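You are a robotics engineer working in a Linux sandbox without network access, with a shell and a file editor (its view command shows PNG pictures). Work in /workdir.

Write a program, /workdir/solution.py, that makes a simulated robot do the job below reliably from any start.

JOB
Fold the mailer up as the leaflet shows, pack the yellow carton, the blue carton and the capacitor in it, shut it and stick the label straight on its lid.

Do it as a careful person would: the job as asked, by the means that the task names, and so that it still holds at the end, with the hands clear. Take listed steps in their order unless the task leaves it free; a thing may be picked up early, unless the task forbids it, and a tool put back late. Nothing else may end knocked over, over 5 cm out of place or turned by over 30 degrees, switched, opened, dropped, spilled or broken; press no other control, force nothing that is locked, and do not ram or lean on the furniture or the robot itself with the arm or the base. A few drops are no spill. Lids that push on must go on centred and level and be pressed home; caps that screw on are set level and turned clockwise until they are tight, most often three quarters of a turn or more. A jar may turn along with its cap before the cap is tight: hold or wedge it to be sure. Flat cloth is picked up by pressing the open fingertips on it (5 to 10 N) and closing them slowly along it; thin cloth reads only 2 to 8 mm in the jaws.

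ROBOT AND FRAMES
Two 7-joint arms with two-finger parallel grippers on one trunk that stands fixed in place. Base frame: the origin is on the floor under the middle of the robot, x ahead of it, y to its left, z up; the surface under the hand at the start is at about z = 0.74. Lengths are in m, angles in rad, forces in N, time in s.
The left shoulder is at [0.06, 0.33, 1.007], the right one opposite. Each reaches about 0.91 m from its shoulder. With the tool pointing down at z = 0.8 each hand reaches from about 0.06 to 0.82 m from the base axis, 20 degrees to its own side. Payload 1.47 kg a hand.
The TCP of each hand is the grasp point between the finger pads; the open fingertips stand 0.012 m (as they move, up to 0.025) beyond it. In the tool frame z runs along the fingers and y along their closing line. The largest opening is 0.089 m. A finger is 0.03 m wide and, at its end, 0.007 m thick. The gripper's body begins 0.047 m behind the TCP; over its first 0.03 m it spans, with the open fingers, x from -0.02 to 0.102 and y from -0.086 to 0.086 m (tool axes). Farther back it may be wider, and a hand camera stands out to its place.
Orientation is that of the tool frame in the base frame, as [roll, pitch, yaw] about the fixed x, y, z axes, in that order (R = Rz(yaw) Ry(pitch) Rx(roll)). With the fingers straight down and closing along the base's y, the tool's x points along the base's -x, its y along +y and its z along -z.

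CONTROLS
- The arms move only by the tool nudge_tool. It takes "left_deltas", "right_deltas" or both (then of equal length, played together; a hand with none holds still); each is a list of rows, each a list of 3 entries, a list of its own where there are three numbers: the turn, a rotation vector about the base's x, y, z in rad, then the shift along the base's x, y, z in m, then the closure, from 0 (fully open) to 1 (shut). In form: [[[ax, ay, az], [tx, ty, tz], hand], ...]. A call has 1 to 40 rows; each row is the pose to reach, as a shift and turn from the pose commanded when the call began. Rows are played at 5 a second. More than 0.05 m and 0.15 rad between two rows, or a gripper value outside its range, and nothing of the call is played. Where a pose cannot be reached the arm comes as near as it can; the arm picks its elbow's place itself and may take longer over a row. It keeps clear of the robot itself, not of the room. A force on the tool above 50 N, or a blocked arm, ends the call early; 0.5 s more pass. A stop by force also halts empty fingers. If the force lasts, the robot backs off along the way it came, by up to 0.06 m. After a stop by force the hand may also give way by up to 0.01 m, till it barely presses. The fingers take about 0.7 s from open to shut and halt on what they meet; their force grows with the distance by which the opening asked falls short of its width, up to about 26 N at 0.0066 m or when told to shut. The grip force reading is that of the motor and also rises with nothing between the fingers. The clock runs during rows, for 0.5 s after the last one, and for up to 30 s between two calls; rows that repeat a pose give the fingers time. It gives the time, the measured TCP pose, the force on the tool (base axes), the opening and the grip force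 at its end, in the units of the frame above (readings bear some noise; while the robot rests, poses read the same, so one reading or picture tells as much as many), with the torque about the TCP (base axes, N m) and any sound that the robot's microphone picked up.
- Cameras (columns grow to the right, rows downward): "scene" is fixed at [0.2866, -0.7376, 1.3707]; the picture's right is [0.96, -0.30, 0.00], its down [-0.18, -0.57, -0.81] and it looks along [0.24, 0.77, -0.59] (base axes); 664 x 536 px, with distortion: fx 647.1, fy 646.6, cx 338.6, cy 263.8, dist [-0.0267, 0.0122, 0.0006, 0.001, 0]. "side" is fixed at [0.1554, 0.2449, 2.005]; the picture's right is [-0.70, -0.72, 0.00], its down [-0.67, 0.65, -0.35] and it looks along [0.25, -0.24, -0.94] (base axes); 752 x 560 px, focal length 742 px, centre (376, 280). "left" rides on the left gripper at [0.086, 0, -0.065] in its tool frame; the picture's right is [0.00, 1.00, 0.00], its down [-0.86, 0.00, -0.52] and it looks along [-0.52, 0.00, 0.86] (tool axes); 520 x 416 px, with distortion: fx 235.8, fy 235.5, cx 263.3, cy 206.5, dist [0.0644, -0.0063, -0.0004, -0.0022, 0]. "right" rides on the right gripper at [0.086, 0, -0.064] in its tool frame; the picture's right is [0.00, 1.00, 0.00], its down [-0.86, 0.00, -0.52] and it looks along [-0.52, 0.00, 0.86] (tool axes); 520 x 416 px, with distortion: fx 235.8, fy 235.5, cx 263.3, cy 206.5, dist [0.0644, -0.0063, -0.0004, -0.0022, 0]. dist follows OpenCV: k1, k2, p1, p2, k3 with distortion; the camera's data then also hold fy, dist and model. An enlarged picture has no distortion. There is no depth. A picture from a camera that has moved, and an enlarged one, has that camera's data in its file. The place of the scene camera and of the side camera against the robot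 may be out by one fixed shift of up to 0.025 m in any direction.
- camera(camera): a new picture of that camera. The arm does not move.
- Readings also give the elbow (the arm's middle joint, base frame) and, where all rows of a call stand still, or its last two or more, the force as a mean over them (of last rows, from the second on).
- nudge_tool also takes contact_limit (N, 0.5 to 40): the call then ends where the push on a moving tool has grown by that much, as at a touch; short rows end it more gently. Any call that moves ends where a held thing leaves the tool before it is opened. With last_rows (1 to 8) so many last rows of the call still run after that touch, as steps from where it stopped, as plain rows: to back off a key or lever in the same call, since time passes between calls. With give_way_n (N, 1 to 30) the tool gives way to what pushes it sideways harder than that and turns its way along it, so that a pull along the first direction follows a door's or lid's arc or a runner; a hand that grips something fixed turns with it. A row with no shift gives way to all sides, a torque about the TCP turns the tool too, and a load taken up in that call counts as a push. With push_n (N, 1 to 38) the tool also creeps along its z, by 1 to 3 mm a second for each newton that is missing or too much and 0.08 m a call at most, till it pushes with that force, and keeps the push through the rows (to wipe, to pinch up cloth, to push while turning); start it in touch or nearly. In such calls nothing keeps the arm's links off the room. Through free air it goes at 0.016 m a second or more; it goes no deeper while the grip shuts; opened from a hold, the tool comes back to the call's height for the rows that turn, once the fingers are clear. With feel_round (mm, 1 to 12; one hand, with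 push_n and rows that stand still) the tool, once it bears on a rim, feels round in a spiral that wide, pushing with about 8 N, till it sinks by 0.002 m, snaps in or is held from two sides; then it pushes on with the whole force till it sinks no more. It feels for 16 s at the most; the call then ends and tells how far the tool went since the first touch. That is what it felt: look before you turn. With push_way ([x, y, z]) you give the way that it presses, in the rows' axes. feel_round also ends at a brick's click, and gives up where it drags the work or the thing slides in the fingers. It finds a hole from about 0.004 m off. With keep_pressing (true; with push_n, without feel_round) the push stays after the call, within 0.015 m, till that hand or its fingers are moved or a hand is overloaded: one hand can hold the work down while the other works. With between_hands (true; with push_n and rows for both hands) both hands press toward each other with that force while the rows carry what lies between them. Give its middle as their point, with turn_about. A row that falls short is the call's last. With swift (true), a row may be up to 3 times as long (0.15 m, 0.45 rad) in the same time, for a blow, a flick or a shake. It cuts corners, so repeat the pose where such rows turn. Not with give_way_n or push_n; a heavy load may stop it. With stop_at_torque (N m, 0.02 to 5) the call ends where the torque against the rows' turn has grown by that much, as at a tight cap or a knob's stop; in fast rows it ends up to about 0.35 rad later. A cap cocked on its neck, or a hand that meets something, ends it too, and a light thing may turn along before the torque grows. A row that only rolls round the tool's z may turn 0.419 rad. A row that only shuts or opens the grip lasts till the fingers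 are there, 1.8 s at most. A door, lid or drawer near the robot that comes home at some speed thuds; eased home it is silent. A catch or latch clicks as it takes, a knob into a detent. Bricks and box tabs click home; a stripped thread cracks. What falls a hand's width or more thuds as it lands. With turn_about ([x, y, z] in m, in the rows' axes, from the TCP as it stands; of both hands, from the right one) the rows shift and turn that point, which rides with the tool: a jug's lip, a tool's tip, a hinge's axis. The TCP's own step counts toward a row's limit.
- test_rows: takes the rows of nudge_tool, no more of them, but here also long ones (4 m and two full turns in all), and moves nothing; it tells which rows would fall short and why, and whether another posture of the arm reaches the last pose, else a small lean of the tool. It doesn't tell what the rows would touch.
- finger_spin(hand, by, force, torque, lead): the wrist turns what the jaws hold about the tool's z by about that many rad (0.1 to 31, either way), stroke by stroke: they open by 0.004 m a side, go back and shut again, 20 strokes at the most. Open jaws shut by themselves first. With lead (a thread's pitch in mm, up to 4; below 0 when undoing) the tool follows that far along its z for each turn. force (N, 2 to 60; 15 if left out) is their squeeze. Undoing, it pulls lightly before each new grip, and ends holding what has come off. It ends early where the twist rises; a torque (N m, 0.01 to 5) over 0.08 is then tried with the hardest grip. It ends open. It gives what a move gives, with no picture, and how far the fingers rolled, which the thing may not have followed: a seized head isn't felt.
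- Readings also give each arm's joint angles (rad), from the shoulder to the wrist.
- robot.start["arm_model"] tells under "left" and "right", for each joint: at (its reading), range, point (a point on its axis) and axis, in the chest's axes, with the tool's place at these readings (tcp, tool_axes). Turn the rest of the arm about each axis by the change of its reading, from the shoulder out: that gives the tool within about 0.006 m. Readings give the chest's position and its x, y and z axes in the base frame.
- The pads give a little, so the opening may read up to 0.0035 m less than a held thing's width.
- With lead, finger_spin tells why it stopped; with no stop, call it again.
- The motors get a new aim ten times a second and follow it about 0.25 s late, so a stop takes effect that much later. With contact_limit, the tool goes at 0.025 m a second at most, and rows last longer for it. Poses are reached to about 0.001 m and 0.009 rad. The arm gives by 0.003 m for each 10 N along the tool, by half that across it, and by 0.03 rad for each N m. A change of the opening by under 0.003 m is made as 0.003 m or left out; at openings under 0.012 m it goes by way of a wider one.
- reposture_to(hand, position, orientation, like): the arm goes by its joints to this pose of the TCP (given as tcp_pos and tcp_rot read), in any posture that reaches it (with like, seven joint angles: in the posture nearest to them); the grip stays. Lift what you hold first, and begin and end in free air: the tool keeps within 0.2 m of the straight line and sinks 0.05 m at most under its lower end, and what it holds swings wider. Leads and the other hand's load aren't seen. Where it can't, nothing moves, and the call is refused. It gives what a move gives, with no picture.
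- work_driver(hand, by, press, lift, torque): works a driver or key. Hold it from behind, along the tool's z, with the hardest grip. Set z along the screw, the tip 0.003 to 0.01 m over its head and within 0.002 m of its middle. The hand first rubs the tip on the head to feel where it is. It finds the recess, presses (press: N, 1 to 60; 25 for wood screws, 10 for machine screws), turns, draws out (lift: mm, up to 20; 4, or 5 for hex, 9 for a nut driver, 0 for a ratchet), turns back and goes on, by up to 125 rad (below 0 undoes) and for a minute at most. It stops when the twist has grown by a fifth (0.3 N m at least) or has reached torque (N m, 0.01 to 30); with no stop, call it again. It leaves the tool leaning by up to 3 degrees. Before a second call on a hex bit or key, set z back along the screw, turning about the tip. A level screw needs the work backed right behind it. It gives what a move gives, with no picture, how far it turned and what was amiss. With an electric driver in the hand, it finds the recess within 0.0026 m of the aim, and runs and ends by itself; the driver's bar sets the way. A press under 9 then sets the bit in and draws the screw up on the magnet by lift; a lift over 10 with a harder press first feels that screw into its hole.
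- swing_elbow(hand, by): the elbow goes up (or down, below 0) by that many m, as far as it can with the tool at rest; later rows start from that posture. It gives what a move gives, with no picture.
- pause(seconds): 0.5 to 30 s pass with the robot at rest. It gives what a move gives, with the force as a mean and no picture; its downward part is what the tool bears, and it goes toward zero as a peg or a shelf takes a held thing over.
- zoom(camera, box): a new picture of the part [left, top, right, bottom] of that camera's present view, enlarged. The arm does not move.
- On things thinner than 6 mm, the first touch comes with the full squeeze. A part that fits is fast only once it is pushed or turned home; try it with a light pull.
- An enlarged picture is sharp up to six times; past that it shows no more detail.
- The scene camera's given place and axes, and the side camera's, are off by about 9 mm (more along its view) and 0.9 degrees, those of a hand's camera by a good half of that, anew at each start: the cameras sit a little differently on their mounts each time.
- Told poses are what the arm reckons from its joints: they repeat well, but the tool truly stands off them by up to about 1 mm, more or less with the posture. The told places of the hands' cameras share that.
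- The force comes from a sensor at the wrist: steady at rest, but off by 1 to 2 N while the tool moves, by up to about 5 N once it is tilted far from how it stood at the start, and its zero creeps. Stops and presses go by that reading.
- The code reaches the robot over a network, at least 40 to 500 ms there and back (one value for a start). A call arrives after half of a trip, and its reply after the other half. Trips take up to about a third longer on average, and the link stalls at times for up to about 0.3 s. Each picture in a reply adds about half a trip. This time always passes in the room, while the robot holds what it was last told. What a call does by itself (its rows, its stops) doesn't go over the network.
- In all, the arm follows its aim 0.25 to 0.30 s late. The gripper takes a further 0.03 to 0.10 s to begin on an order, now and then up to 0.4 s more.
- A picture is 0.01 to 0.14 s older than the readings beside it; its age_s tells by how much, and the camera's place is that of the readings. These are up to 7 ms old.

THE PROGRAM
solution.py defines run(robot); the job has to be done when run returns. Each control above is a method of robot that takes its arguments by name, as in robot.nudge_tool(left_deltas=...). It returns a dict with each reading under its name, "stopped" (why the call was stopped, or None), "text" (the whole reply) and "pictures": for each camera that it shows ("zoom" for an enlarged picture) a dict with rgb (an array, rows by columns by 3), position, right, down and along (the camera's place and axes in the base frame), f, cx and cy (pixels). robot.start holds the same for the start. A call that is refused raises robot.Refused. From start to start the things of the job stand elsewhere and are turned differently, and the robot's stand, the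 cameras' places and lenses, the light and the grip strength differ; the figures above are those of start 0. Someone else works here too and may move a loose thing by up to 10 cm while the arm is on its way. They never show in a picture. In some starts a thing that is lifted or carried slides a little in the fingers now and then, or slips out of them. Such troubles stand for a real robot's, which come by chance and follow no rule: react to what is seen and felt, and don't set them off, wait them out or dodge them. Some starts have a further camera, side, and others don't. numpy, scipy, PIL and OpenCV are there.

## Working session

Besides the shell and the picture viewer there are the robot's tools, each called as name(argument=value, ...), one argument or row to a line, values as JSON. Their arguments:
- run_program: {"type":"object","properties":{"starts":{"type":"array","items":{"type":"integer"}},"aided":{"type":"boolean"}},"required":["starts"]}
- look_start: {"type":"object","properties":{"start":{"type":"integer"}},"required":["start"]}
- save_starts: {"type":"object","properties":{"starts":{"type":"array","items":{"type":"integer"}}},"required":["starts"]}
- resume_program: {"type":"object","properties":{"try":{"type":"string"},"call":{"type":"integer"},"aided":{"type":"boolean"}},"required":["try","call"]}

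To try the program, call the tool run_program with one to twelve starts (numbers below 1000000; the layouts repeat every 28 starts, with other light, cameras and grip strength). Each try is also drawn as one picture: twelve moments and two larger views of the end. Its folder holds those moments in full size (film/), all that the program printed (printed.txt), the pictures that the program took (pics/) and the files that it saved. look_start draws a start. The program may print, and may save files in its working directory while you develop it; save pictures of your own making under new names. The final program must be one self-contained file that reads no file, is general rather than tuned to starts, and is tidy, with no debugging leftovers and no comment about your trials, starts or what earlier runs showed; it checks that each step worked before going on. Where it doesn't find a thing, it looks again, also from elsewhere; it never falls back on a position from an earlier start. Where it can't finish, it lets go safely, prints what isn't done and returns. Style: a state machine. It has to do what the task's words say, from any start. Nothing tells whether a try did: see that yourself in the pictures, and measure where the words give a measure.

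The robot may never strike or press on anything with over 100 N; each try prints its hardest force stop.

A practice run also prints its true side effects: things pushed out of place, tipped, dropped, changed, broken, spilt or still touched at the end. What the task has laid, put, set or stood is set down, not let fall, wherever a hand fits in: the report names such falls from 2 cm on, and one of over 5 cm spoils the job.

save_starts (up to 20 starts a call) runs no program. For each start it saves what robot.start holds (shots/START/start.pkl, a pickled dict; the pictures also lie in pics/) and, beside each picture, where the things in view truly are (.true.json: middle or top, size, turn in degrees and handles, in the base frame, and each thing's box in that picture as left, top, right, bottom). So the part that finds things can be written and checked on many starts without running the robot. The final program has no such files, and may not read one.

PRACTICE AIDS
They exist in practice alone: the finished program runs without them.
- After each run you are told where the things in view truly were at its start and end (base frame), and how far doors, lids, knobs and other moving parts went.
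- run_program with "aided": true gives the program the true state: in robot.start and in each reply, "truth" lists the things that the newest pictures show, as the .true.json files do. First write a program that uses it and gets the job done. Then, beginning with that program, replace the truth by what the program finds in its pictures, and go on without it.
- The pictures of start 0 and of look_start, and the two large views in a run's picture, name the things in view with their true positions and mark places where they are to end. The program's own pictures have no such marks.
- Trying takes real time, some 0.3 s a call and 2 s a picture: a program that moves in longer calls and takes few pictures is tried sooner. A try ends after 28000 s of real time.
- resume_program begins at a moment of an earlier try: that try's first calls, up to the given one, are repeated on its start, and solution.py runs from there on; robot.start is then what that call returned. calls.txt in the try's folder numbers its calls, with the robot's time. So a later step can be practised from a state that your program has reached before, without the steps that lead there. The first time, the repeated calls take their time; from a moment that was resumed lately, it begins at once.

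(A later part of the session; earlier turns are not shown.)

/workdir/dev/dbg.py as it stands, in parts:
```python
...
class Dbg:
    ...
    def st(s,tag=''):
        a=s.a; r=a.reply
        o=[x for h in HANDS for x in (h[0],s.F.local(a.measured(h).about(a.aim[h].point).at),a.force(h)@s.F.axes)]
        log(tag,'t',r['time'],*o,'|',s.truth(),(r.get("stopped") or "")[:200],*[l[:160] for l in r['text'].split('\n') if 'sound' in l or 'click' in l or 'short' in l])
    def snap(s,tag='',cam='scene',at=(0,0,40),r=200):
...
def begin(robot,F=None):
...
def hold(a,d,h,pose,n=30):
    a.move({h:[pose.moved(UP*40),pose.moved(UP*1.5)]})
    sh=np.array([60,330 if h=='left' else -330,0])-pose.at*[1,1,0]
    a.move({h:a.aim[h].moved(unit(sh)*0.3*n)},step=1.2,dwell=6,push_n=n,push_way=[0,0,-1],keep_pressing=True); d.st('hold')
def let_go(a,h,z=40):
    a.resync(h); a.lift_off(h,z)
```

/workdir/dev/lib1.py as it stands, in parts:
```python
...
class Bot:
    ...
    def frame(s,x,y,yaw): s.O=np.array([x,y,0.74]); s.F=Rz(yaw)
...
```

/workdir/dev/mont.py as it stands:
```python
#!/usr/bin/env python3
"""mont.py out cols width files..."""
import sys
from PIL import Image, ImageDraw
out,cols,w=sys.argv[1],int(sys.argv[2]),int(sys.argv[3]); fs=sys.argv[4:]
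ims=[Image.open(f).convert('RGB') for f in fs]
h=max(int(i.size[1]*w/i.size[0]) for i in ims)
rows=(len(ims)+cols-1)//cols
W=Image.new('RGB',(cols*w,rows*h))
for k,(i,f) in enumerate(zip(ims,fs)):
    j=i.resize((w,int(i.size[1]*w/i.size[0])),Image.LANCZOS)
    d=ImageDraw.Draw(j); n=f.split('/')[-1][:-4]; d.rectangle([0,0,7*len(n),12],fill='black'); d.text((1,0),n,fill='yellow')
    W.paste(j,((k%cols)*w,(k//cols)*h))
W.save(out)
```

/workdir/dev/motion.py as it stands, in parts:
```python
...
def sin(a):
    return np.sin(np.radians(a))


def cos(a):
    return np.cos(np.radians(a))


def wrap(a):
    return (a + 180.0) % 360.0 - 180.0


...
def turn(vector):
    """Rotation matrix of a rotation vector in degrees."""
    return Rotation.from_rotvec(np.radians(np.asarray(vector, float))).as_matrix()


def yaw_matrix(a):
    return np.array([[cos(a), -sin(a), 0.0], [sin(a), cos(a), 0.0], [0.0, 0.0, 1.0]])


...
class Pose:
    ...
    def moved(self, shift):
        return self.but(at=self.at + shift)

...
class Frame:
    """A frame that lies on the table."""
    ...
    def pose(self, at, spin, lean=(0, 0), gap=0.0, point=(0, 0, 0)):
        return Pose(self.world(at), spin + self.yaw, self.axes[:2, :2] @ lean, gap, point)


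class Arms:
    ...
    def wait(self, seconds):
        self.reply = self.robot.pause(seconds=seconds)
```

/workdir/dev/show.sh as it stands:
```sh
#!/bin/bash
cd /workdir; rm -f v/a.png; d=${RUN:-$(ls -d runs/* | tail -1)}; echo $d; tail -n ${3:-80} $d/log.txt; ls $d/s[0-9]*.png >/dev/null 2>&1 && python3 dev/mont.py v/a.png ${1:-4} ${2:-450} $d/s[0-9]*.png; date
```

View /workdir/v/a.png

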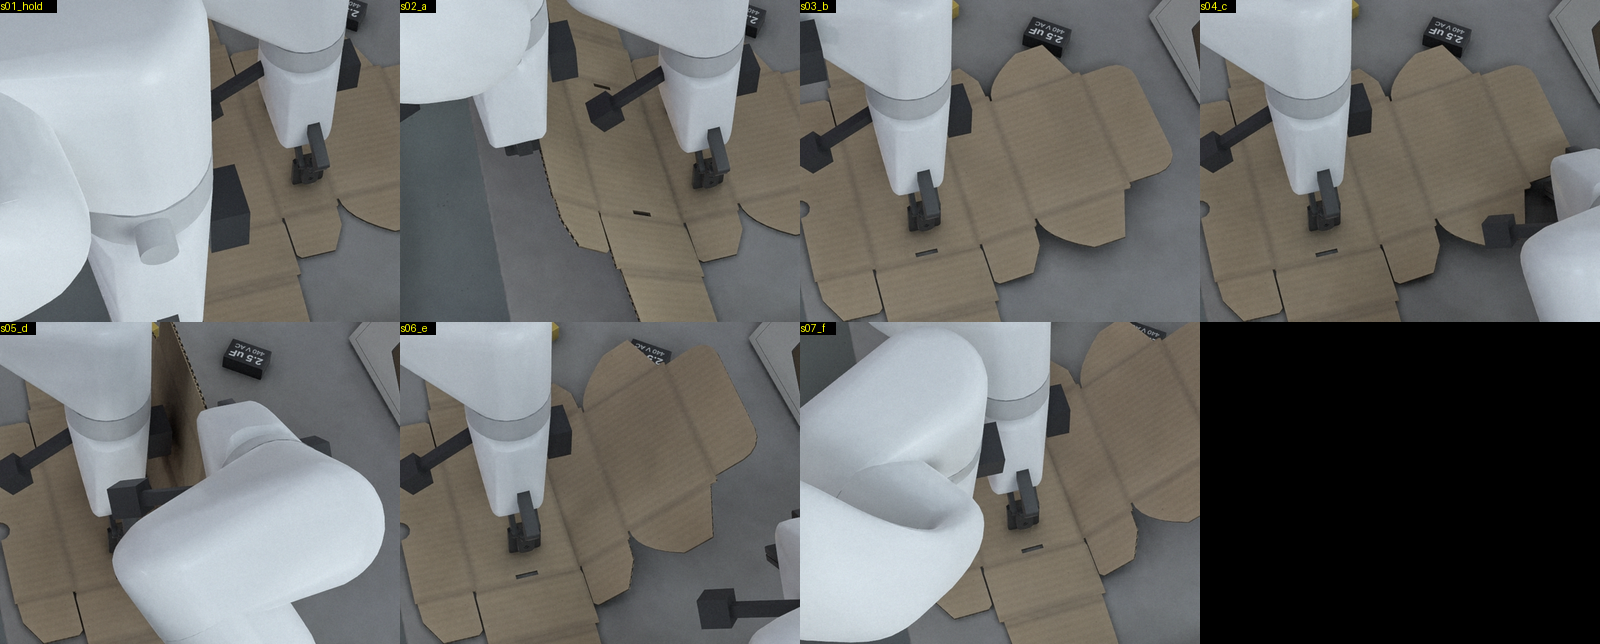

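```bash
cd /workdir
cat > dev/model.py <<'EOF'


# ---------------------------------------------------------------- the mailer
# Its frame: u along the base's long side, v from the front wall to the lid, z up.
CARD = 3.0
HALF_U, HALF_V, WALL = 85.8, 51.6, 59.0
EAR_U, WING_U, LID, TUCK = 82.4, 74.7, 99.8, 52.6
SIDES = {'left': -1, 'right': 1}


def both_halves(half):
    return half + [(-u, v) for u, v in reversed(half)]


def make_panels():
    """name: (parent, a point of the crease, the way the panel lies from it, its flat outline)"""
    notch = [(0.1, -99.8), (7.6, -102.8), (10.9, -110.6)]
    ear = [(82.4, 54.6), (125.6, 54.7), (129.9, 58.9), (129.9, 92.7), (105.3, 107.0), (82.4, 108.5)]
    wing = [(74.7, 112.8), (82.0, 113.9), (92.8, 118.3), (106.6, 129.8), (117.6, 144.2), (124.8, 155.7),
            (125.0, 186.0), (74.7, 204.0)]
    tuck = [(70.1, 210.2), (70.1, 242.6), (67.6, 250.6), (64.1, 256.2), (57.0, 261.0), (49.9, 262.8)]
    panels = {
        'base': (None, (0, 0), (0, 1), both_halves([(85.8, -51.6), (85.8, 51.6)])),
        'front': ('base', (0, -51.6), (0, -1), both_halves(notch + [(83.0, -110.6), (83.0, -51.6)])),
        'back': ('base', (0, 51.6), (0, 1), both_halves([(83.0, 51.6), (83.0, 110.4)])),
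        'lid': ('back', (0, 110.4), (0, 1), both_halves([(75.3, 110.4), (75.3, 210.2)])),
        'tuck': ('lid', (0, 210.2), (0, 1), both_halves(tuck))}
    for side, s in SIDES.items():
        for name, parent, u, outline in (
                ('front ear', 'front', EAR_U, [(a, -b) for a, b in ear]),
                ('back ear', 'back', EAR_U, ear),
                ('wing', 'lid', WING_U, wing),
                ('outer', 'base', HALF_U, [(85.8, -53.1), (144.9, -53.1), (144.9, 53.1), (85.8, 53.1)]),
                ('top', side + ' outer', 144.9, [(144.9, -49.1), (151.4, -48.8), (151.4, 48.8), (144.9, 49.1)]),
                ('inner', side + ' top', 151.4, [(151.4, -48.8), (208.9, -46.0), (208.9, 46.0), (151.4, 48.8)])):
            panels[f'{side} {name}'] = (parent, (s * u, 0), (s, 0), [(s * a, b) for a, b in outline])
    return panels


PANELS = make_panels()


def panel_placements(angles):
    """For each panel, the turn and shift that take its points from the flat blank to these folds."""
    placed = {'base': (np.eye(3), np.zeros(3))}
    for name, (parent, crease, way, _) in PANELS.items():
        if parent:
            crease = np.array([*crease, CARD / 2])
            fold = turn(angles.get(name, 0.0) * np.array([way[1], -way[0], 0.0]))
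            axes, shift = placed[parent]
            placed[name] = axes @ fold, shift + axes @ (crease - fold @ crease)
    return placed


class Mailer:
    """Where the mailer lies and how far each of its creases is folded."""

    def __init__(self, frame, angles=()):
        self.frame = frame
        self.angles = {name: 0.0 for name in PANELS if name != 'base'}
        self.angles.update(angles)

    def folded(self, changes):
        return Mailer(self.frame, {**self.angles, **changes})

    def place(self, panel, flat):
        """A point of the flat blank, in the mailer's frame as it is folded now."""
        axes, shift = panel_placements(self.angles)[panel]
        return np.asarray(flat, float) @ axes.T + shift

    def inward(self, panel):
        """The way a panel moves when it is folded further."""
        return panel_placements(self.angles)[panel][0][:, 2]
EOF
cat >> dev/dbg.py <<'EOF'
NAMES={'front wall':'front','back wall':'back','tuck flap':'tuck','outer wall':'outer','wall top':'top','inner wall':'inner','lid wing':'wing'}
def true_name(n):
    n=n[7:]
    for k,v in NAMES.items(): n=n.replace(k,v)
    return n
def true_box(d,box=None,cam='scene',tag='look',**kw):
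    z=d.snap(tag,cam=cam,**kw)
    ang=dict(box.angles) if box else {}
    T={t['name']:t for t in z['truth']}
    if 'mailer' not in T:
        z2=d.a.robot.camera(camera='scene'); T.update({t['name']:t for t in z2['truth']})
    for n,t in T.items():
        if 'now' in t: ang[true_name(n)]=t['now']
    m=T['mailer']; c=1000*np.array(m['centre']); yaw=m['yaw']
    P=[];Q=[]
    b=Mailer(Frame(c[0],c[1],yaw),ang)
    for n,t in T.items():
        if 'pivot' in t and true_name(n) in ('left outer','right outer','front','back','left top','right top','left inner','right inner') and m['tilt']<1:
            n=true_name(n); P.append(b.place(n,[*PANELS[n][1],1.5])[:2]); Q.append(1000*np.array(t['pivot'][:2]))
    if len(P)>=3:
        P=np.array(P+[[0,0]]);Q=np.array(Q+[c[:2]]); p=P-P.mean(0); q=Q-Q.mean(0)
        y=np.degrees(np.arctan2((p[:,0]*q[:,1]-p[:,1]*q[:,0]).sum(),(p*q).sum())); o=Q.mean(0)-yaw_matrix(y)[:2,:2]@P.mean(0)
        if abs(wrap(y-yaw))<0.8 and np.linalg.norm(o-c[:2])<1.2: b.frame=Frame(*o,y)
    d.F=b.frame
    return b
EOF
cat > dev/mk.sh <<'EOF'
#!/bin/bash
cd /workdir; cat dev/motion.py dev/model.py dev/dbg.py dev/steps.py - > solution.py
EOF
cat > dev/steps.py <<'EOF'

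SPIN={'left':-90,'right':270}
TIP=[(x,y,0) for x in (-15,15) for y in (-6.5,6.5)]
def touching(box,panel,flat,spin,lean,points=TIP,centre=(0,0,0)):
    """Pose with the foremost of these points of the shut fingers on the panel's outer face."""
    n=box.inward(panel); at=box.place(panel,[*flat,0.0])
    p=box.frame.pose(at,spin,lean,0,centre)
    ahead=((np.array(points)-centre)@p.axes.T@box.frame.axes@n).max()
    return p.moved(-ahead*box.frame.axes@n)
def pin(a,d,box,hand,u,v,lean,n=26,z=3):
    s=SIDES[hand]
    hold(a,d,hand,box.frame.pose((u,v,z),SPIN[hand],lean,0,(0,-s*6.5,0)),n)
def edge_lift(a,go,box,hand,u,hinge_v,length,top,lean,overlap=6.0):
    P=box.frame.pose; s=SIDES[hand]
    def E(al,ov,dz=0): return P((u,hinge_v-(length-ov)*cos(al),(length-ov)*sin(al)+dz+.3),SPIN[hand],lean,0,(-15,-s*6.5,0))
    ov=lambda p:overlap*(1-.6*sin(p)**2)
    go('free',**{hand:[E(0,-6,90),E(0,-6,6),E(0,-6)]},dwell=1)
    go('edge',**{hand:E(0,overlap)},step=4,dwell=1)
    go('lift',**{hand:[E(p,ov(p)) for p in [2]+list(range(5,top+1,5))]},dwell=1)
    return E,ov
def lid_push(box,back,lid=10,r=175,u=70):
    b=box.folded({'back':back,'lid':lid,'tuck':2})
    return touching(b,'tuck',(u,51.6+r),270,(45,-5),[(15,6.5,0),(15,-6.5,0),(15,9,-22)],(15,9,-22))
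def ear_push(box,side,end,angle):
    s=SIDES[side]; e=-1 if end=='front' else 1; name=f'{side} {end} ear'
    if end=='back': lean=(s*np.interp(angle,[45,100,150],[50,30,15]),np.interp(angle,[20,100,150],[0,-12,-15]))
    else: lean=(s*np.interp(angle,[0,100,150],[20,22,15]),0)
    return touching(box.folded({name:angle}),name,(s*(EAR_U+34),e*(HALF_V+10)),SPIN[side],lean)
EOF
dev/mk.sh <<'EOF'
def run(robot):
    a,d,go=begin(robot,Frame(514.8,-3,-89.43)); box=Mailer(d.F)
    pin(a,d,box,'left',-15,88,(-20,0))
    E,ov=edge_lift(a,go,box,'right',25,51.6,162.2,40,(10,0),5.5)
    go('off',right=[E(p,ov(p)) for p in (32,24,16)]+[E(16,-8),E(16,-8,90)],dwell=1)
    let_go(a,'left',50)
    pin(a,d,box,'left',-15,0,(-20,0))
    box=true_box(d,box); P=box.frame.pose
    E,ov=edge_lift(a,go,box,'right',30,-51.6,59,75,(15,0),6.5)
    go('off',right=[E(75,-5),E(75,-5,30)],dwell=1)
    S=lambda b,lid=10,**k: lid_push(box,b,lid,**k)
    go('under',right=[P((150,-50,150),270),S(30,0,u=160),S(30,0,u=110),S(7,0,u=110),S(7,0)],dwell=1)
    go('lid',right=[S(b,min(b/3,10)) for b in range(15,80,10)],dwell=1)
    go('back',right=[S(65,8),S(50,4),S(35,0),S(22,0)],dwell=1)
    let_go(a,'left',80)
    pin(a,d,box,'left',-165,0,(-15,0))
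    box=true_box(d,box,at=(0,50,50)); P=box.frame.pose
    go('over',right=[S(b,min((b-20)/5,10)) for b in list(range(25,140,10))+[143]],dwell=1)
    box=true_box(d,box,at=(0,0,50)); a.wait(6); d.st('waited')
    go('back',right=[S(b,(b-80)/8) for b in range(135,70,-10)]+[S(75,0,u=160)],dwell=1)
    box=true_box(d,box,at=(0,0,50)); P=box.frame.pose
    W=lambda al: touching(box.folded({'front':al}),'front',(-30,-51.6-44),270,(10,-15),centre=(-15,0,0))
    go('front',right=[P((200,0,160),270),P((100,-120,130),270),W(20).moved([-25,0,80]),W(20).moved([-25,0,5])],dwell=1)
    go('over',right=[W(b) for b in list(range(35,140,10))+[146]],dwell=1)
    box=true_box(d,box,at=(0,0,50)); a.wait(6); d.st('waited')
    go('back',right=[W(b) for b in range(135,60,-10)]+[W(65).moved([-10,0,100])],dwell=1)
    box=true_box(d,box,at=(0,0,50))
    go(right=P((200,-50,160),270))
    let_go(a,'left',120)
    pin(a,d,box,'left',-30,-5,(-20,-6))
    box=true_box(d,box,at=(0,0,50))
EOF
```

```text
(no output)
```

resume_program(
  try="021_start24",
  call=27,
  aided=true,
)

```text
start 24: the program ran to its end; ended at 132 s after 38 calls; force stops 0; side effects: sp box is still touched; picture: runs/025_start24/film.png
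truly, at the start (base frame, m): mailer middle [0.459, -0.003, 0.741], turned -90.0 degrees; yellow carton middle [0.593, 0.233, 0.749], turned 115.0 degrees; mailer inside top [0.463, -0.003, 0.743], turned -90.0 degrees; blue carton middle [0.627, 0.369, 0.748], turned -101.0 degrees; capacitor middle [0.706, 0.151, 0.749], turned 141.0 degrees; label middle [0.548, -0.341, 0.816], turned -77.0 degrees; mailer left inner wall middle [0.457, 0.177, 0.741], turned to -0.0 degrees (shut 90.0, open 0.0); mailer left wall top middle [0.458, 0.145, 0.741], turned to -0.0 degrees (shut 90.0, open 0.0); mailer left outer wall middle [0.458, 0.112, 0.741], turned to -0.0 degrees (shut 90.0, open 0.0); mailer right front ear middle [0.38, -0.109, 0.741], turned to -0.0 degrees (shut 90.0, open 0.0); mailer left front ear middle [0.378, 0.101, 0.741], turned to -0.0 degrees (shut 90.0, open 0.0); mailer right outer wall middle [0.459, -0.119, 0.741], turned to -0.0 degrees (shut 90.0, open 0.0); mailer front wall middle [0.378, -0.004, 0.741], turned to -0.0 degrees (shut 90.0, open 0.0); mailer right wall top middle [0.459, -0.152, 0.741], turned to -0.0 degrees (shut 90.0, open 0.0); mailer left back ear middle [0.537, 0.102, 0.741], turned to 0.0 degrees (shut 90.0, open 0.0); mailer right inner wall middle [0.46, -0.184, 0.741], turned to -0.0 degrees (shut 90.0, open 0.0)
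truly, at the end (base frame, m): mailer middle [0.508, 0.0, 0.741], turned -88.0 degrees; yellow carton middle [0.593, 0.233, 0.749], turned 115.0 degrees; mailer inside top [0.512, 0.0, 0.743], turned -88.0 degrees; blue carton middle [0.627, 0.369, 0.748], turned -101.0 degrees; capacitor middle [0.706, 0.151, 0.749], turned 141.0 degrees; label middle [0.548, -0.341, 0.816], turned -77.0 degrees; mailer front wall middle [0.428, -0.004, 0.742], turned to 0.1 degrees (shut 90.0, open 0.0); mailer left outer wall middle [0.503, 0.115, 0.742], turned to 0.1 degrees (shut 90.0, open 0.0); mailer back wall middle [0.589, 0.003, 0.742], turned to 0.2 degrees (shut 90.0, open 0.0); mailer left front ear middle [0.424, 0.101, 0.742], turned to 0.2 degrees (shut 90.0, open 0.0); mailer left back ear middle [0.583, 0.108, 0.742], turned to 0.2 degrees (shut 90.0, open 0.0); mailer left wall top middle [0.502, 0.148, 0.742], turned to -0.3 degrees (shut 90.0, open 0.0); mailer right outer wall middle [0.513, -0.116, 0.742], turned to 0.0 degrees (shut 90.0, open 0.0); mailer left inner wall middle [0.501, 0.18, 0.742], turned to 0.1 degrees (shut 90.0, open 0.0); mailer right front ear middle [0.433, -0.108, 0.742], turned to 0.2 degrees (shut 90.0, open 0.0); mailer right back ear middle [0.592, -0.102, 0.742], turned to 0.3 degrees (shut 90.0, open 0.0)
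truly, parts that move: mailer left inner wall turns from 90 (shut) to 0 (open) degrees: -0 at the start, -0 to 1.2 on the way, 0.1 at the end; mailer left wall top turns from 90 (shut) to 0 (open) degrees: -0 at the start, -1 to -0 on the way, -0.3 at the end; mailer left outer wall turns from 90 (shut) to 0 (open) degrees: -0 at the start, -0 to 0.2 on the way, 0.1 at the end; mailer right front ear turns from 90 (shut) to 0 (open) degrees: -0 at the start, -0 to 0.3 on the way, 0.2 at the end; mailer left front ear turns from 90 (shut) to 0 (open) degrees: -0 at the start, -0 to 0.3 on the way, 0.2 at the end; mailer right outer wall turns from 90 (shut) to 0 (open) degrees: -0 at the start, -0 to 0.2 on the way, 0 at the end; mailer front wall turns from 90 (shut) to 0 (open) degrees: -0 at the start, -0.4 to 0.2 on the way, 0.1 at the end; mailer right wall top turns from 90 (shut) to 0 (open) degrees: -0 at the start, -0 to -0 on the way, 0 at the end
```

```bash
cd /workdir && dev/show.sh 4 400
```

```text
runs/025_start24
hold t 44.9 l [-14.7, 88.4, 1.1] [-0.7, -3.6, 25.5] r [261.4, -95.8, 249.9] [-0.0, 0.0, 0.0] | M[1, -1, 2] y-1 t0 
free t 48.4 l [-14.7, 88.5, 1.1] [-0.4, -3.6, 25.4] r [25.0, -116.1, 1.2] [0.1, -0.1, 0.1] | M[1, -1, 2] y-1 t0 
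edge t 49.9 l [-14.7, 88.5, 1.1] [-0.3, -3.1, 25.0] r [25.5, -109.6, 0.2] [0.7, -8.1, 3.4] | M[1, 0, 1] y-1 t0 
lift t 52.6 l [-14.5, 89.2, 1.1] [0.1, -2.1, 25.8] r [25.7, -69.2, 102.4] [-0.0, -0.1, 0.0] | M[2, 0, 2] y0 t0 
off t 55.1 l [-14.5, 89.3, 1.1] [0.2, -2.1, 25.7] r [26.0, -112.2, 137.4] [0.1, -0.0, 0.0] | M[2, 0, 2] y0 t0 
hold t 61.5 l [-15.2, 0.6, 1.1] [-0.0, -1.2, 25.5] r [25.6, -112.0, 137.3] [-0.0, -0.0, 0.1] | M[0, -3, 1] y0 t0 
   snap look M[0, -3, 1] y0 t0
free t 64.3 l [-15.7, 3.1, 1.1] [-0.3, -1.5, 26.0] r [30.4, -116.4, 0.6] [-0.3, 0.3, 0.3] | M[0, 0, 1] y0 t0 
edge t 66.0 l [-15.7, 3.1, 1.1] [0.1, -1.1, 25.5] r [30.6, -109.5, -0.8] [1.7, -9.4, 3.2] | M[0, 0, 1] y0 t0 
lift t 70.1 l [-15.7, 3.3, 1.1] [-0.1, -1.1, 25.7] r [30.3, -65.5, 55.2] [0.0, 0.1, 0.0] | M[0, 1, 1] y0 t0 
off t 71.5 l [-15.7, 3.3, 1.1] [-0.1, -1.0, 25.7] r [30.4, -67.7, 92.2] [-0.1, 0.1, 0.2] | M[0, 1, 1] y0 t0 
under t 76.6 l [-15.9, 3.5, 1.1] [-0.3, -1.1, 25.7] r [75.5, 227.7, 25.3] [7.0, -0.2, 6.1] | M[0, 1, 1] y0 t0 
lid t 79.9 l [-16.0, 3.5, 1.1] [-0.1, -1.3, 26.1] r [69.5, 79.5, 174.0] [0.0, 0.5, 0.5] | M[0, 1, 1] y1 t0 
back t 82.2 l [-16.0, 3.5, 1.1] [0.2, -1.4, 25.7] r [70.5, 215.7, 66.4] [-0.3, 0.7, 0.5] | M[0, 1, 1] y1 t0 
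hold t 89.1 l [-165.1, -0.2, 1.4] [2.8, -0.2, 25.3] r [70.2, 215.6, 66.4] [-0.1, 0.6, 0.4] | M[-2, -1, 2] y1 t0 Ltop=-1 Lin=1 
   snap look M[-2, -1, 2] y1 t0 Ltop=-1 Lin=1
over t 93.2 l [-163.4, 4.1, 1.3] [2.6, -0.4, 25.8] r [70.1, -87.4, 112.1] [-0.1, 0.7, 0.6] | M[-1, 0, 2] y0 t0 Ltop=-1 Lin=1 
   snap look M[-1, 0, 2] y0 t0 Ltop=-1 Lin=1
waited t 100.3 l [-163.1, 3.9, 1.3] [2.6, -0.4, 25.8] r [70.6, -86.6, 112.3] [-0.1, 0.7, 0.5] | M[0, 0, 2] y0 t0 Ltop=-1 Lin=1 
back t 103.4 l [-163.1, 3.9, 1.3] [2.5, -0.5, 26.2] r [160.1, 99.0, 170.9] [-0.4, 0.8, 0.3] | M[0, 0, 2] y0 t0 Ltop=-1 Lin=1 
   snap look M[0, 0, 2] y0 t0 Ltop=-1 Lin=1
front t 108.8 l [-163.2, 4.0, 1.3] [2.6, -0.6, 26.2] r [-30.8, -117.5, 18.9] [-0.1, 0.2, 0.4] | M[0, 0, 2] y0 t0 Ltop=-1 Lin=1 
over t 112.1 l [-163.2, 4.0, 1.3] [2.7, -0.5, 26.4] r [-30.2, -15.3, 28.7] [-0.1, 0.2, 0.4] | M[0, 0, 2] y0 t0 Ltop=-1 Lin=1 
   snap look M[0, 0, 2] y0 t0 Ltop=-1 Lin=1
waited t 119.3 l [-163.3, 3.9, 1.3] [2.5, -0.5, 26.1] r [-30.2, -15.3, 28.7] [-0.1, 0.2, 0.3] | M[0, 0, 2] y0 t0 Ltop=-1 Lin=1 
back t 122.4 l [-163.3, 3.9, 1.3] [2.4, -0.5, 26.3] r [-30.7, -80.4, 140.8] [0.0, 0.3, 0.3] | M[0, 0, 2] y0 t0 Ltop=-1 Lin=1 
   snap look M[0, 0, 2] y0 t0 Ltop=-1 Lin=1
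hold t 132.1 l [-30.6, -4.6, 2.7] [-0.6, -1.1, 25.5] r [199.7, -48.8, 159.7] [-0.1, 0.2, -0.0] | M[-2, -3, 1] y0 t0 
   snap look M[-2, -3, 1] y0 t0
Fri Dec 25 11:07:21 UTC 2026
```

View /workdir/v/a.png

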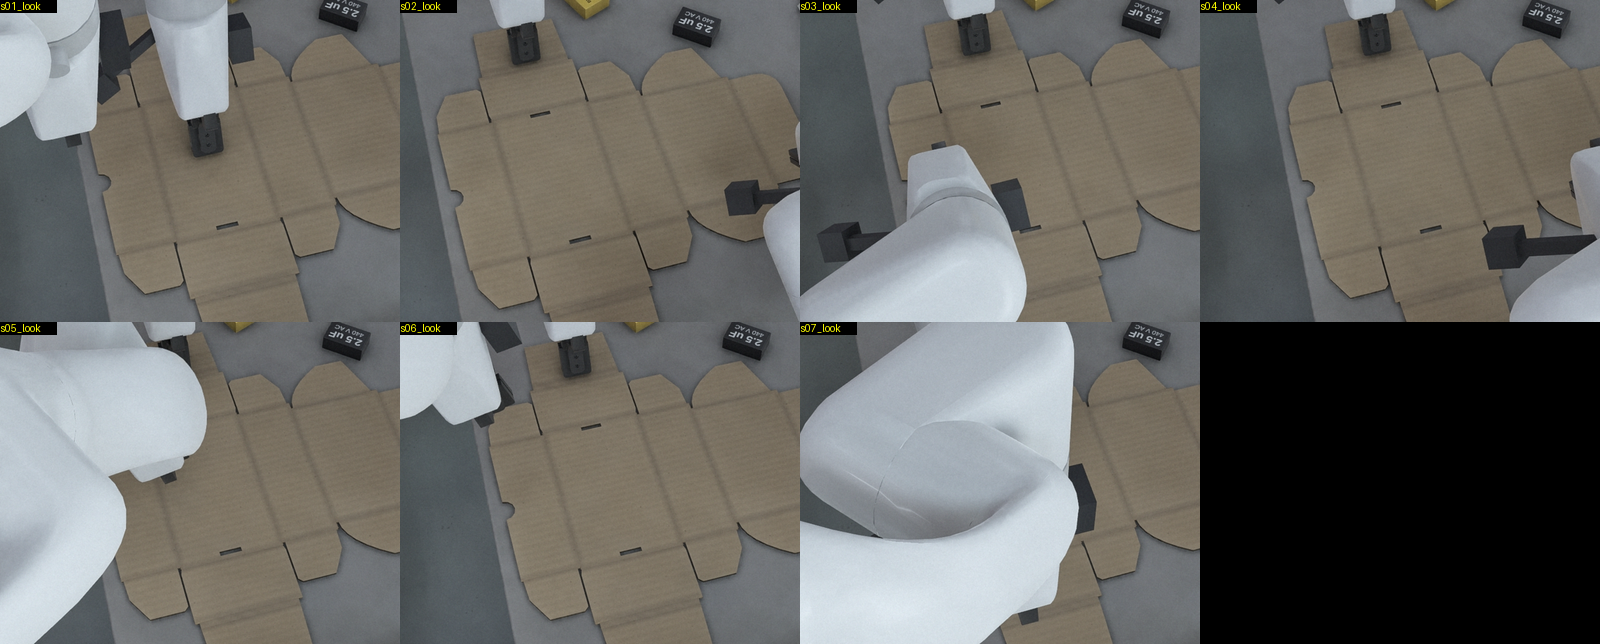

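```bash
cd /workdir; ls; ls dev runs
```

```text
dev
pics
runs
shots
solution.py
start0
v
dev:
dbg.py
kin.py
lib0.py
lib1.py
mk.sh
model.py
mont.py
motion.py
pics.py
show.sh
steps.py
vis.py

runs:
003_start0
004_start0
005_start0
006_start24
007_start24
008_start24
009_start24
010_start24
011_start24
012_start24
013_start24
014_start24
015_start24
016_start24
017_start24
018_start24
019_start24
020_start24
021_start24
022_start24
023_start24
024_start24
025_start24
```

```bash
cd /workdir; cat dev/motion.py dev/model.py
```

```text
import numpy as np
from scipy.spatial.transform import Rotation

# Lengths are in mm and angles in degrees; metres and radians appear only at the robot's interface.
HANDS = ('left', 'right')
TABLE_Z = 740.0
FULL_GAP = 89.0
UP = np.array([0.0, 0.0, 1.0])


def sin(a):
    return np.sin(np.radians(a))


def cos(a):
    return np.cos(np.radians(a))


def wrap(a):
    return (a + 180.0) % 360.0 - 180.0


def unit(v):
    v = np.asarray(v, float)
    return v / np.linalg.norm(v)


def turn(vector):
    """Rotation matrix of a rotation vector in degrees."""
    return Rotation.from_rotvec(np.radians(np.asarray(vector, float))).as_matrix()


def yaw_matrix(a):
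    return np.array([[cos(a), -sin(a), 0.0], [sin(a), cos(a), 0.0], [0.0, 0.0, 1.0]])


def tip_reach(gap):
    """How far the fingertips stand beyond the TCP at this opening."""
    return np.sqrt(55.0 ** 2 - (gap / 2 - 9.0) ** 2) - 29.9


class Pose:
    """A hand's pose: where its working point is, how it is turned and how far it is open.

    spin is the bearing of the hand's camera and is not wrapped, so that it also tells which way
    round the wrist has to roll. lean is the tilt of the hand's body, as a horizontal vector.
    point is the working point in tool axes, from the middle between the fingertips.
    """

    def __init__(self, at, spin, lean=(0, 0), gap=0.0, point=(0, 0, 0)):
        self.at = np.array(at, float)
        self.spin = float(spin)
        self.lean = np.array(lean, float)
        self.gap = float(gap)
        self.point = np.array(point, float)

    @property
    def axes(self):
        return turn([-self.lean[1], self.lean[0], 0]) @ yaw_matrix(self.spin) @ np.diag([1.0, -1.0, -1.0])

    @property
    def tcp(self):
        return self.at - self.axes @ (self.point + UP * tip_reach(self.gap))

    def but(self, **changes):
        return Pose(**{**vars(self), **changes})

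    def moved(self, shift):
        return self.but(at=self.at + shift)

    def about(self, point):
        """The same pose, described by another working point."""
        return self.but(at=self.at + self.axes @ (np.asarray(point) - self.point), point=point)

    def toward(self, other, share):
        return Pose(**{k: v + (getattr(other, k) - v) * share for k, v in vars(self).items()})


class Frame:
    """A frame that lies on the table."""

    def __init__(self, x, y, yaw, z=TABLE_Z):
        self.origin = np.array([x, y, z], float)
        self.yaw = float(yaw)
        self.axes = yaw_matrix(yaw)

    def world(self, p):
        return self.origin + np.asarray(p, float) @ self.axes.T

    def local(self, p):
        return (np.asarray(p, float) - self.origin) @ self.axes

    def pose(self, at, spin, lean=(0, 0), gap=0.0, point=(0, 0, 0)):
        return Pose(self.world(at), spin + self.yaw, self.axes[:2, :2] @ lean, gap, point)


class Arms:
    """Moves the two hands through lists of poses and keeps the latest readings."""

    def __init__(self, robot):
        self.robot = robot
        self.reply = robot.start
        self.aim = {}
        for hand in HANDS:
            self.aim[hand] = self.measured(hand)

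    def gap(self, hand):
        return 1000 * self.reply[hand + '_finger_gap']

    def force(self, hand):
        return np.array(self.reply.get(hand + '_mean force', self.reply[hand + '_force']))

    def measured(self, hand):
        axes = Rotation.from_euler('xyz', self.reply[hand + '_tcp_rot']).as_matrix()
        tcp = 1000 * np.array(self.reply[hand + '_tcp_pos'])
        back = -axes[:, 2]
        lean = back[:2] / max(np.hypot(*back[:2]), 1e-9) * np.degrees(np.arccos(np.clip(back[2], -1, 1)))
        level = turn([lean[1], -lean[0], 0]) @ axes
        spin = np.degrees(np.arctan2(level[1, 0], level[0, 0]))
        if hand in self.aim:
            near = self.aim[hand].spin
        else:
            side = 1 if hand == 'left' else -1
            heading = np.degrees(np.arctan2(tcp[1] - 330 * side, tcp[0] - 60))
            near = heading + side * np.degrees(self.reply[hand + '_joint angles'][6])
        gap = np.clip(self.gap(hand), 0, FULL_GAP)
        return Pose(tcp + axes[:, 2] * tip_reach(gap), near + wrap(spin - near), lean, gap)

    def resync(self, hand):
        """Take the measured pose as the commanded one, keeping the opening that was asked for."""
        old, now = self.aim[hand], self.measured(hand)
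        tip = now.tcp + now.axes[:, 2] * tip_reach(old.gap)
        self.aim[hand] = now.but(at=tip, gap=old.gap).about(old.point)

    def rows(self, paths, step, swing):
        here = {hand: self.aim[hand] for hand in paths}
        rows = {hand: [] for hand in paths}
        for k in range(max(map(len, paths.values()))):
            goal = {hand: path[min(k, len(path) - 1)] for hand, path in paths.items()}
            count = 1
            for hand, b in goal.items():
                a = here[hand] = here[hand].about(b.point)
                angle = abs(b.spin - a.spin) + np.linalg.norm(b.lean - a.lean)
                way = np.linalg.norm(b.at - a.at) + np.radians(angle) * np.linalg.norm(b.tcp - b.at)
                only_rolls = np.linalg.norm(b.tcp - a.tcp) + np.linalg.norm(b.lean - a.lean) < 1e-3
                count = max(count, abs(b.spin - a.spin) / 23 if only_rolls else max(way / step, angle / swing))
            count = int(np.ceil(count - 1e-6))
            for hand, b in goal.items():
                rows[hand] += [here[hand].toward(b, (i + 1) / count) for i in range(count)]
            here = goal
        return rows

    def deltas(self, hand, poses):
        start = self.aim[hand]
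        return [[Rotation.from_matrix(p.axes @ start.axes.T).as_rotvec().tolist(),
                 ((p.tcp - start.tcp) / 1000).tolist(), float(np.clip(1 - p.gap / FULL_GAP, 0, 1))] for p in poses]

    def move(self, paths, step=36.0, swing=8.0, dwell=0, **options):
        """Play a pose or a list of poses for each hand named. Gives the reason of a stop, or None."""
        paths = {hand: path if isinstance(path, list) else [path] for hand, path in paths.items()}
        rows = {hand: r + r[-1:] * dwell for hand, r in self.rows(paths, step, swing).items()}
        for k in range(0, max(map(len, rows.values())), 40):
            part = {hand: r[k:k + 40] for hand, r in rows.items()}
            self.reply = self.robot.nudge_tool(**{h + '_deltas': self.deltas(h, r) for h, r in part.items()}, **options)
            for hand, r in part.items():
                self.aim[hand] = r[-1]
                if self.reply['stopped']:
                    self.resync(hand)
            if self.reply['stopped']:
                break
        return self.reply['stopped']

    def press(self, hand, force, dwell=5):
        """Press straight down and keep pressing until this hand is moved."""
        return self.move({hand: self.aim[hand]}, dwell=dwell, push_n=force, push_way=[0, 0, -1], keep_pressing=True)

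    def lift_off(self, hand, height=30.0):
        self.move({hand: self.aim[hand].moved(UP * height)}, dwell=1)
        self.resync(hand)

    def wait(self, seconds):
        self.reply = self.robot.pause(seconds=seconds)


# ---------------------------------------------------------------- the mailer
# Its frame: u along the base's long side, v from the front wall to the lid, z up.
CARD = 3.0
HALF_U, HALF_V, WALL = 85.8, 51.6, 59.0
EAR_U, WING_U, LID, TUCK = 82.4, 74.7, 99.8, 52.6
SIDES = {'left': -1, 'right': 1}


def both_halves(half):
    return half + [(-u, v) for u, v in reversed(half)]


def make_panels():
    """name: (parent, a point of the crease, the way the panel lies from it, its flat outline)"""
    notch = [(0.1, -99.8), (7.6, -102.8), (10.9, -110.6)]
    ear = [(82.4, 54.6), (125.6, 54.7), (129.9, 58.9), (129.9, 92.7), (105.3, 107.0), (82.4, 108.5)]
    wing = [(74.7, 112.8), (82.0, 113.9), (92.8, 118.3), (106.6, 129.8), (117.6, 144.2), (124.8, 155.7),
            (125.0, 186.0), (74.7, 204.0)]
    tuck = [(70.1, 210.2), (70.1, 242.6), (67.6, 250.6), (64.1, 256.2), (57.0, 261.0), (49.9, 262.8)]
    panels = {
        'base': (None, (0, 0), (0, 1), both_halves([(85.8, -51.6), (85.8, 51.6)])),
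        'front': ('base', (0, -51.6), (0, -1), both_halves(notch + [(83.0, -110.6), (83.0, -51.6)])),
        'back': ('base', (0, 51.6), (0, 1), both_halves([(83.0, 51.6), (83.0, 110.4)])),
        'lid': ('back', (0, 110.4), (0, 1), both_halves([(75.3, 110.4), (75.3, 210.2)])),
        'tuck': ('lid', (0, 210.2), (0, 1), both_halves(tuck))}
    for side, s in SIDES.items():
        for name, parent, u, outline in (
                ('front ear', 'front', EAR_U, [(a, -b) for a, b in ear]),
                ('back ear', 'back', EAR_U, ear),
                ('wing', 'lid', WING_U, wing),
                ('outer', 'base', HALF_U, [(85.8, -53.1), (144.9, -53.1), (144.9, 53.1), (85.8, 53.1)]),
                ('top', side + ' outer', 144.9, [(144.9, -49.1), (151.4, -48.8), (151.4, 48.8), (144.9, 49.1)]),
                ('inner', side + ' top', 151.4, [(151.4, -48.8), (208.9, -46.0), (208.9, 46.0), (151.4, 48.8)])):
            panels[f'{side} {name}'] = (parent, (s * u, 0), (s, 0), [(s * a, b) for a, b in outline])
    return panels


PANELS = make_panels()


def panel_placements(angles):
    """For each panel, the turn and shift that take its points from the flat blank to these folds."""
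    placed = {'base': (np.eye(3), np.zeros(3))}
    for name, (parent, crease, way, _) in PANELS.items():
        if parent:
            crease = np.array([*crease, CARD / 2])
            fold = turn(angles.get(name, 0.0) * np.array([way[1], -way[0], 0.0]))
            axes, shift = placed[parent]
            placed[name] = axes @ fold, shift + axes @ (crease - fold @ crease)
    return placed


class Mailer:
    """Where the mailer lies and how far each of its creases is folded."""

    def __init__(self, frame, angles=()):
        self.frame = frame
        self.angles = {name: 0.0 for name in PANELS if name != 'base'}
        self.angles.update(angles)

    def folded(self, changes):
        return Mailer(self.frame, {**self.angles, **changes})

    def place(self, panel, flat):
        """A point of the flat blank, in the mailer's frame as it is folded now."""
        axes, shift = panel_placements(self.angles)[panel]
        return np.asarray(flat, float) @ axes.T + shift

    def inward(self, panel):
        """The way a panel moves when it is folded further."""
        return panel_placements(self.angles)[panel][0][:, 2]
```

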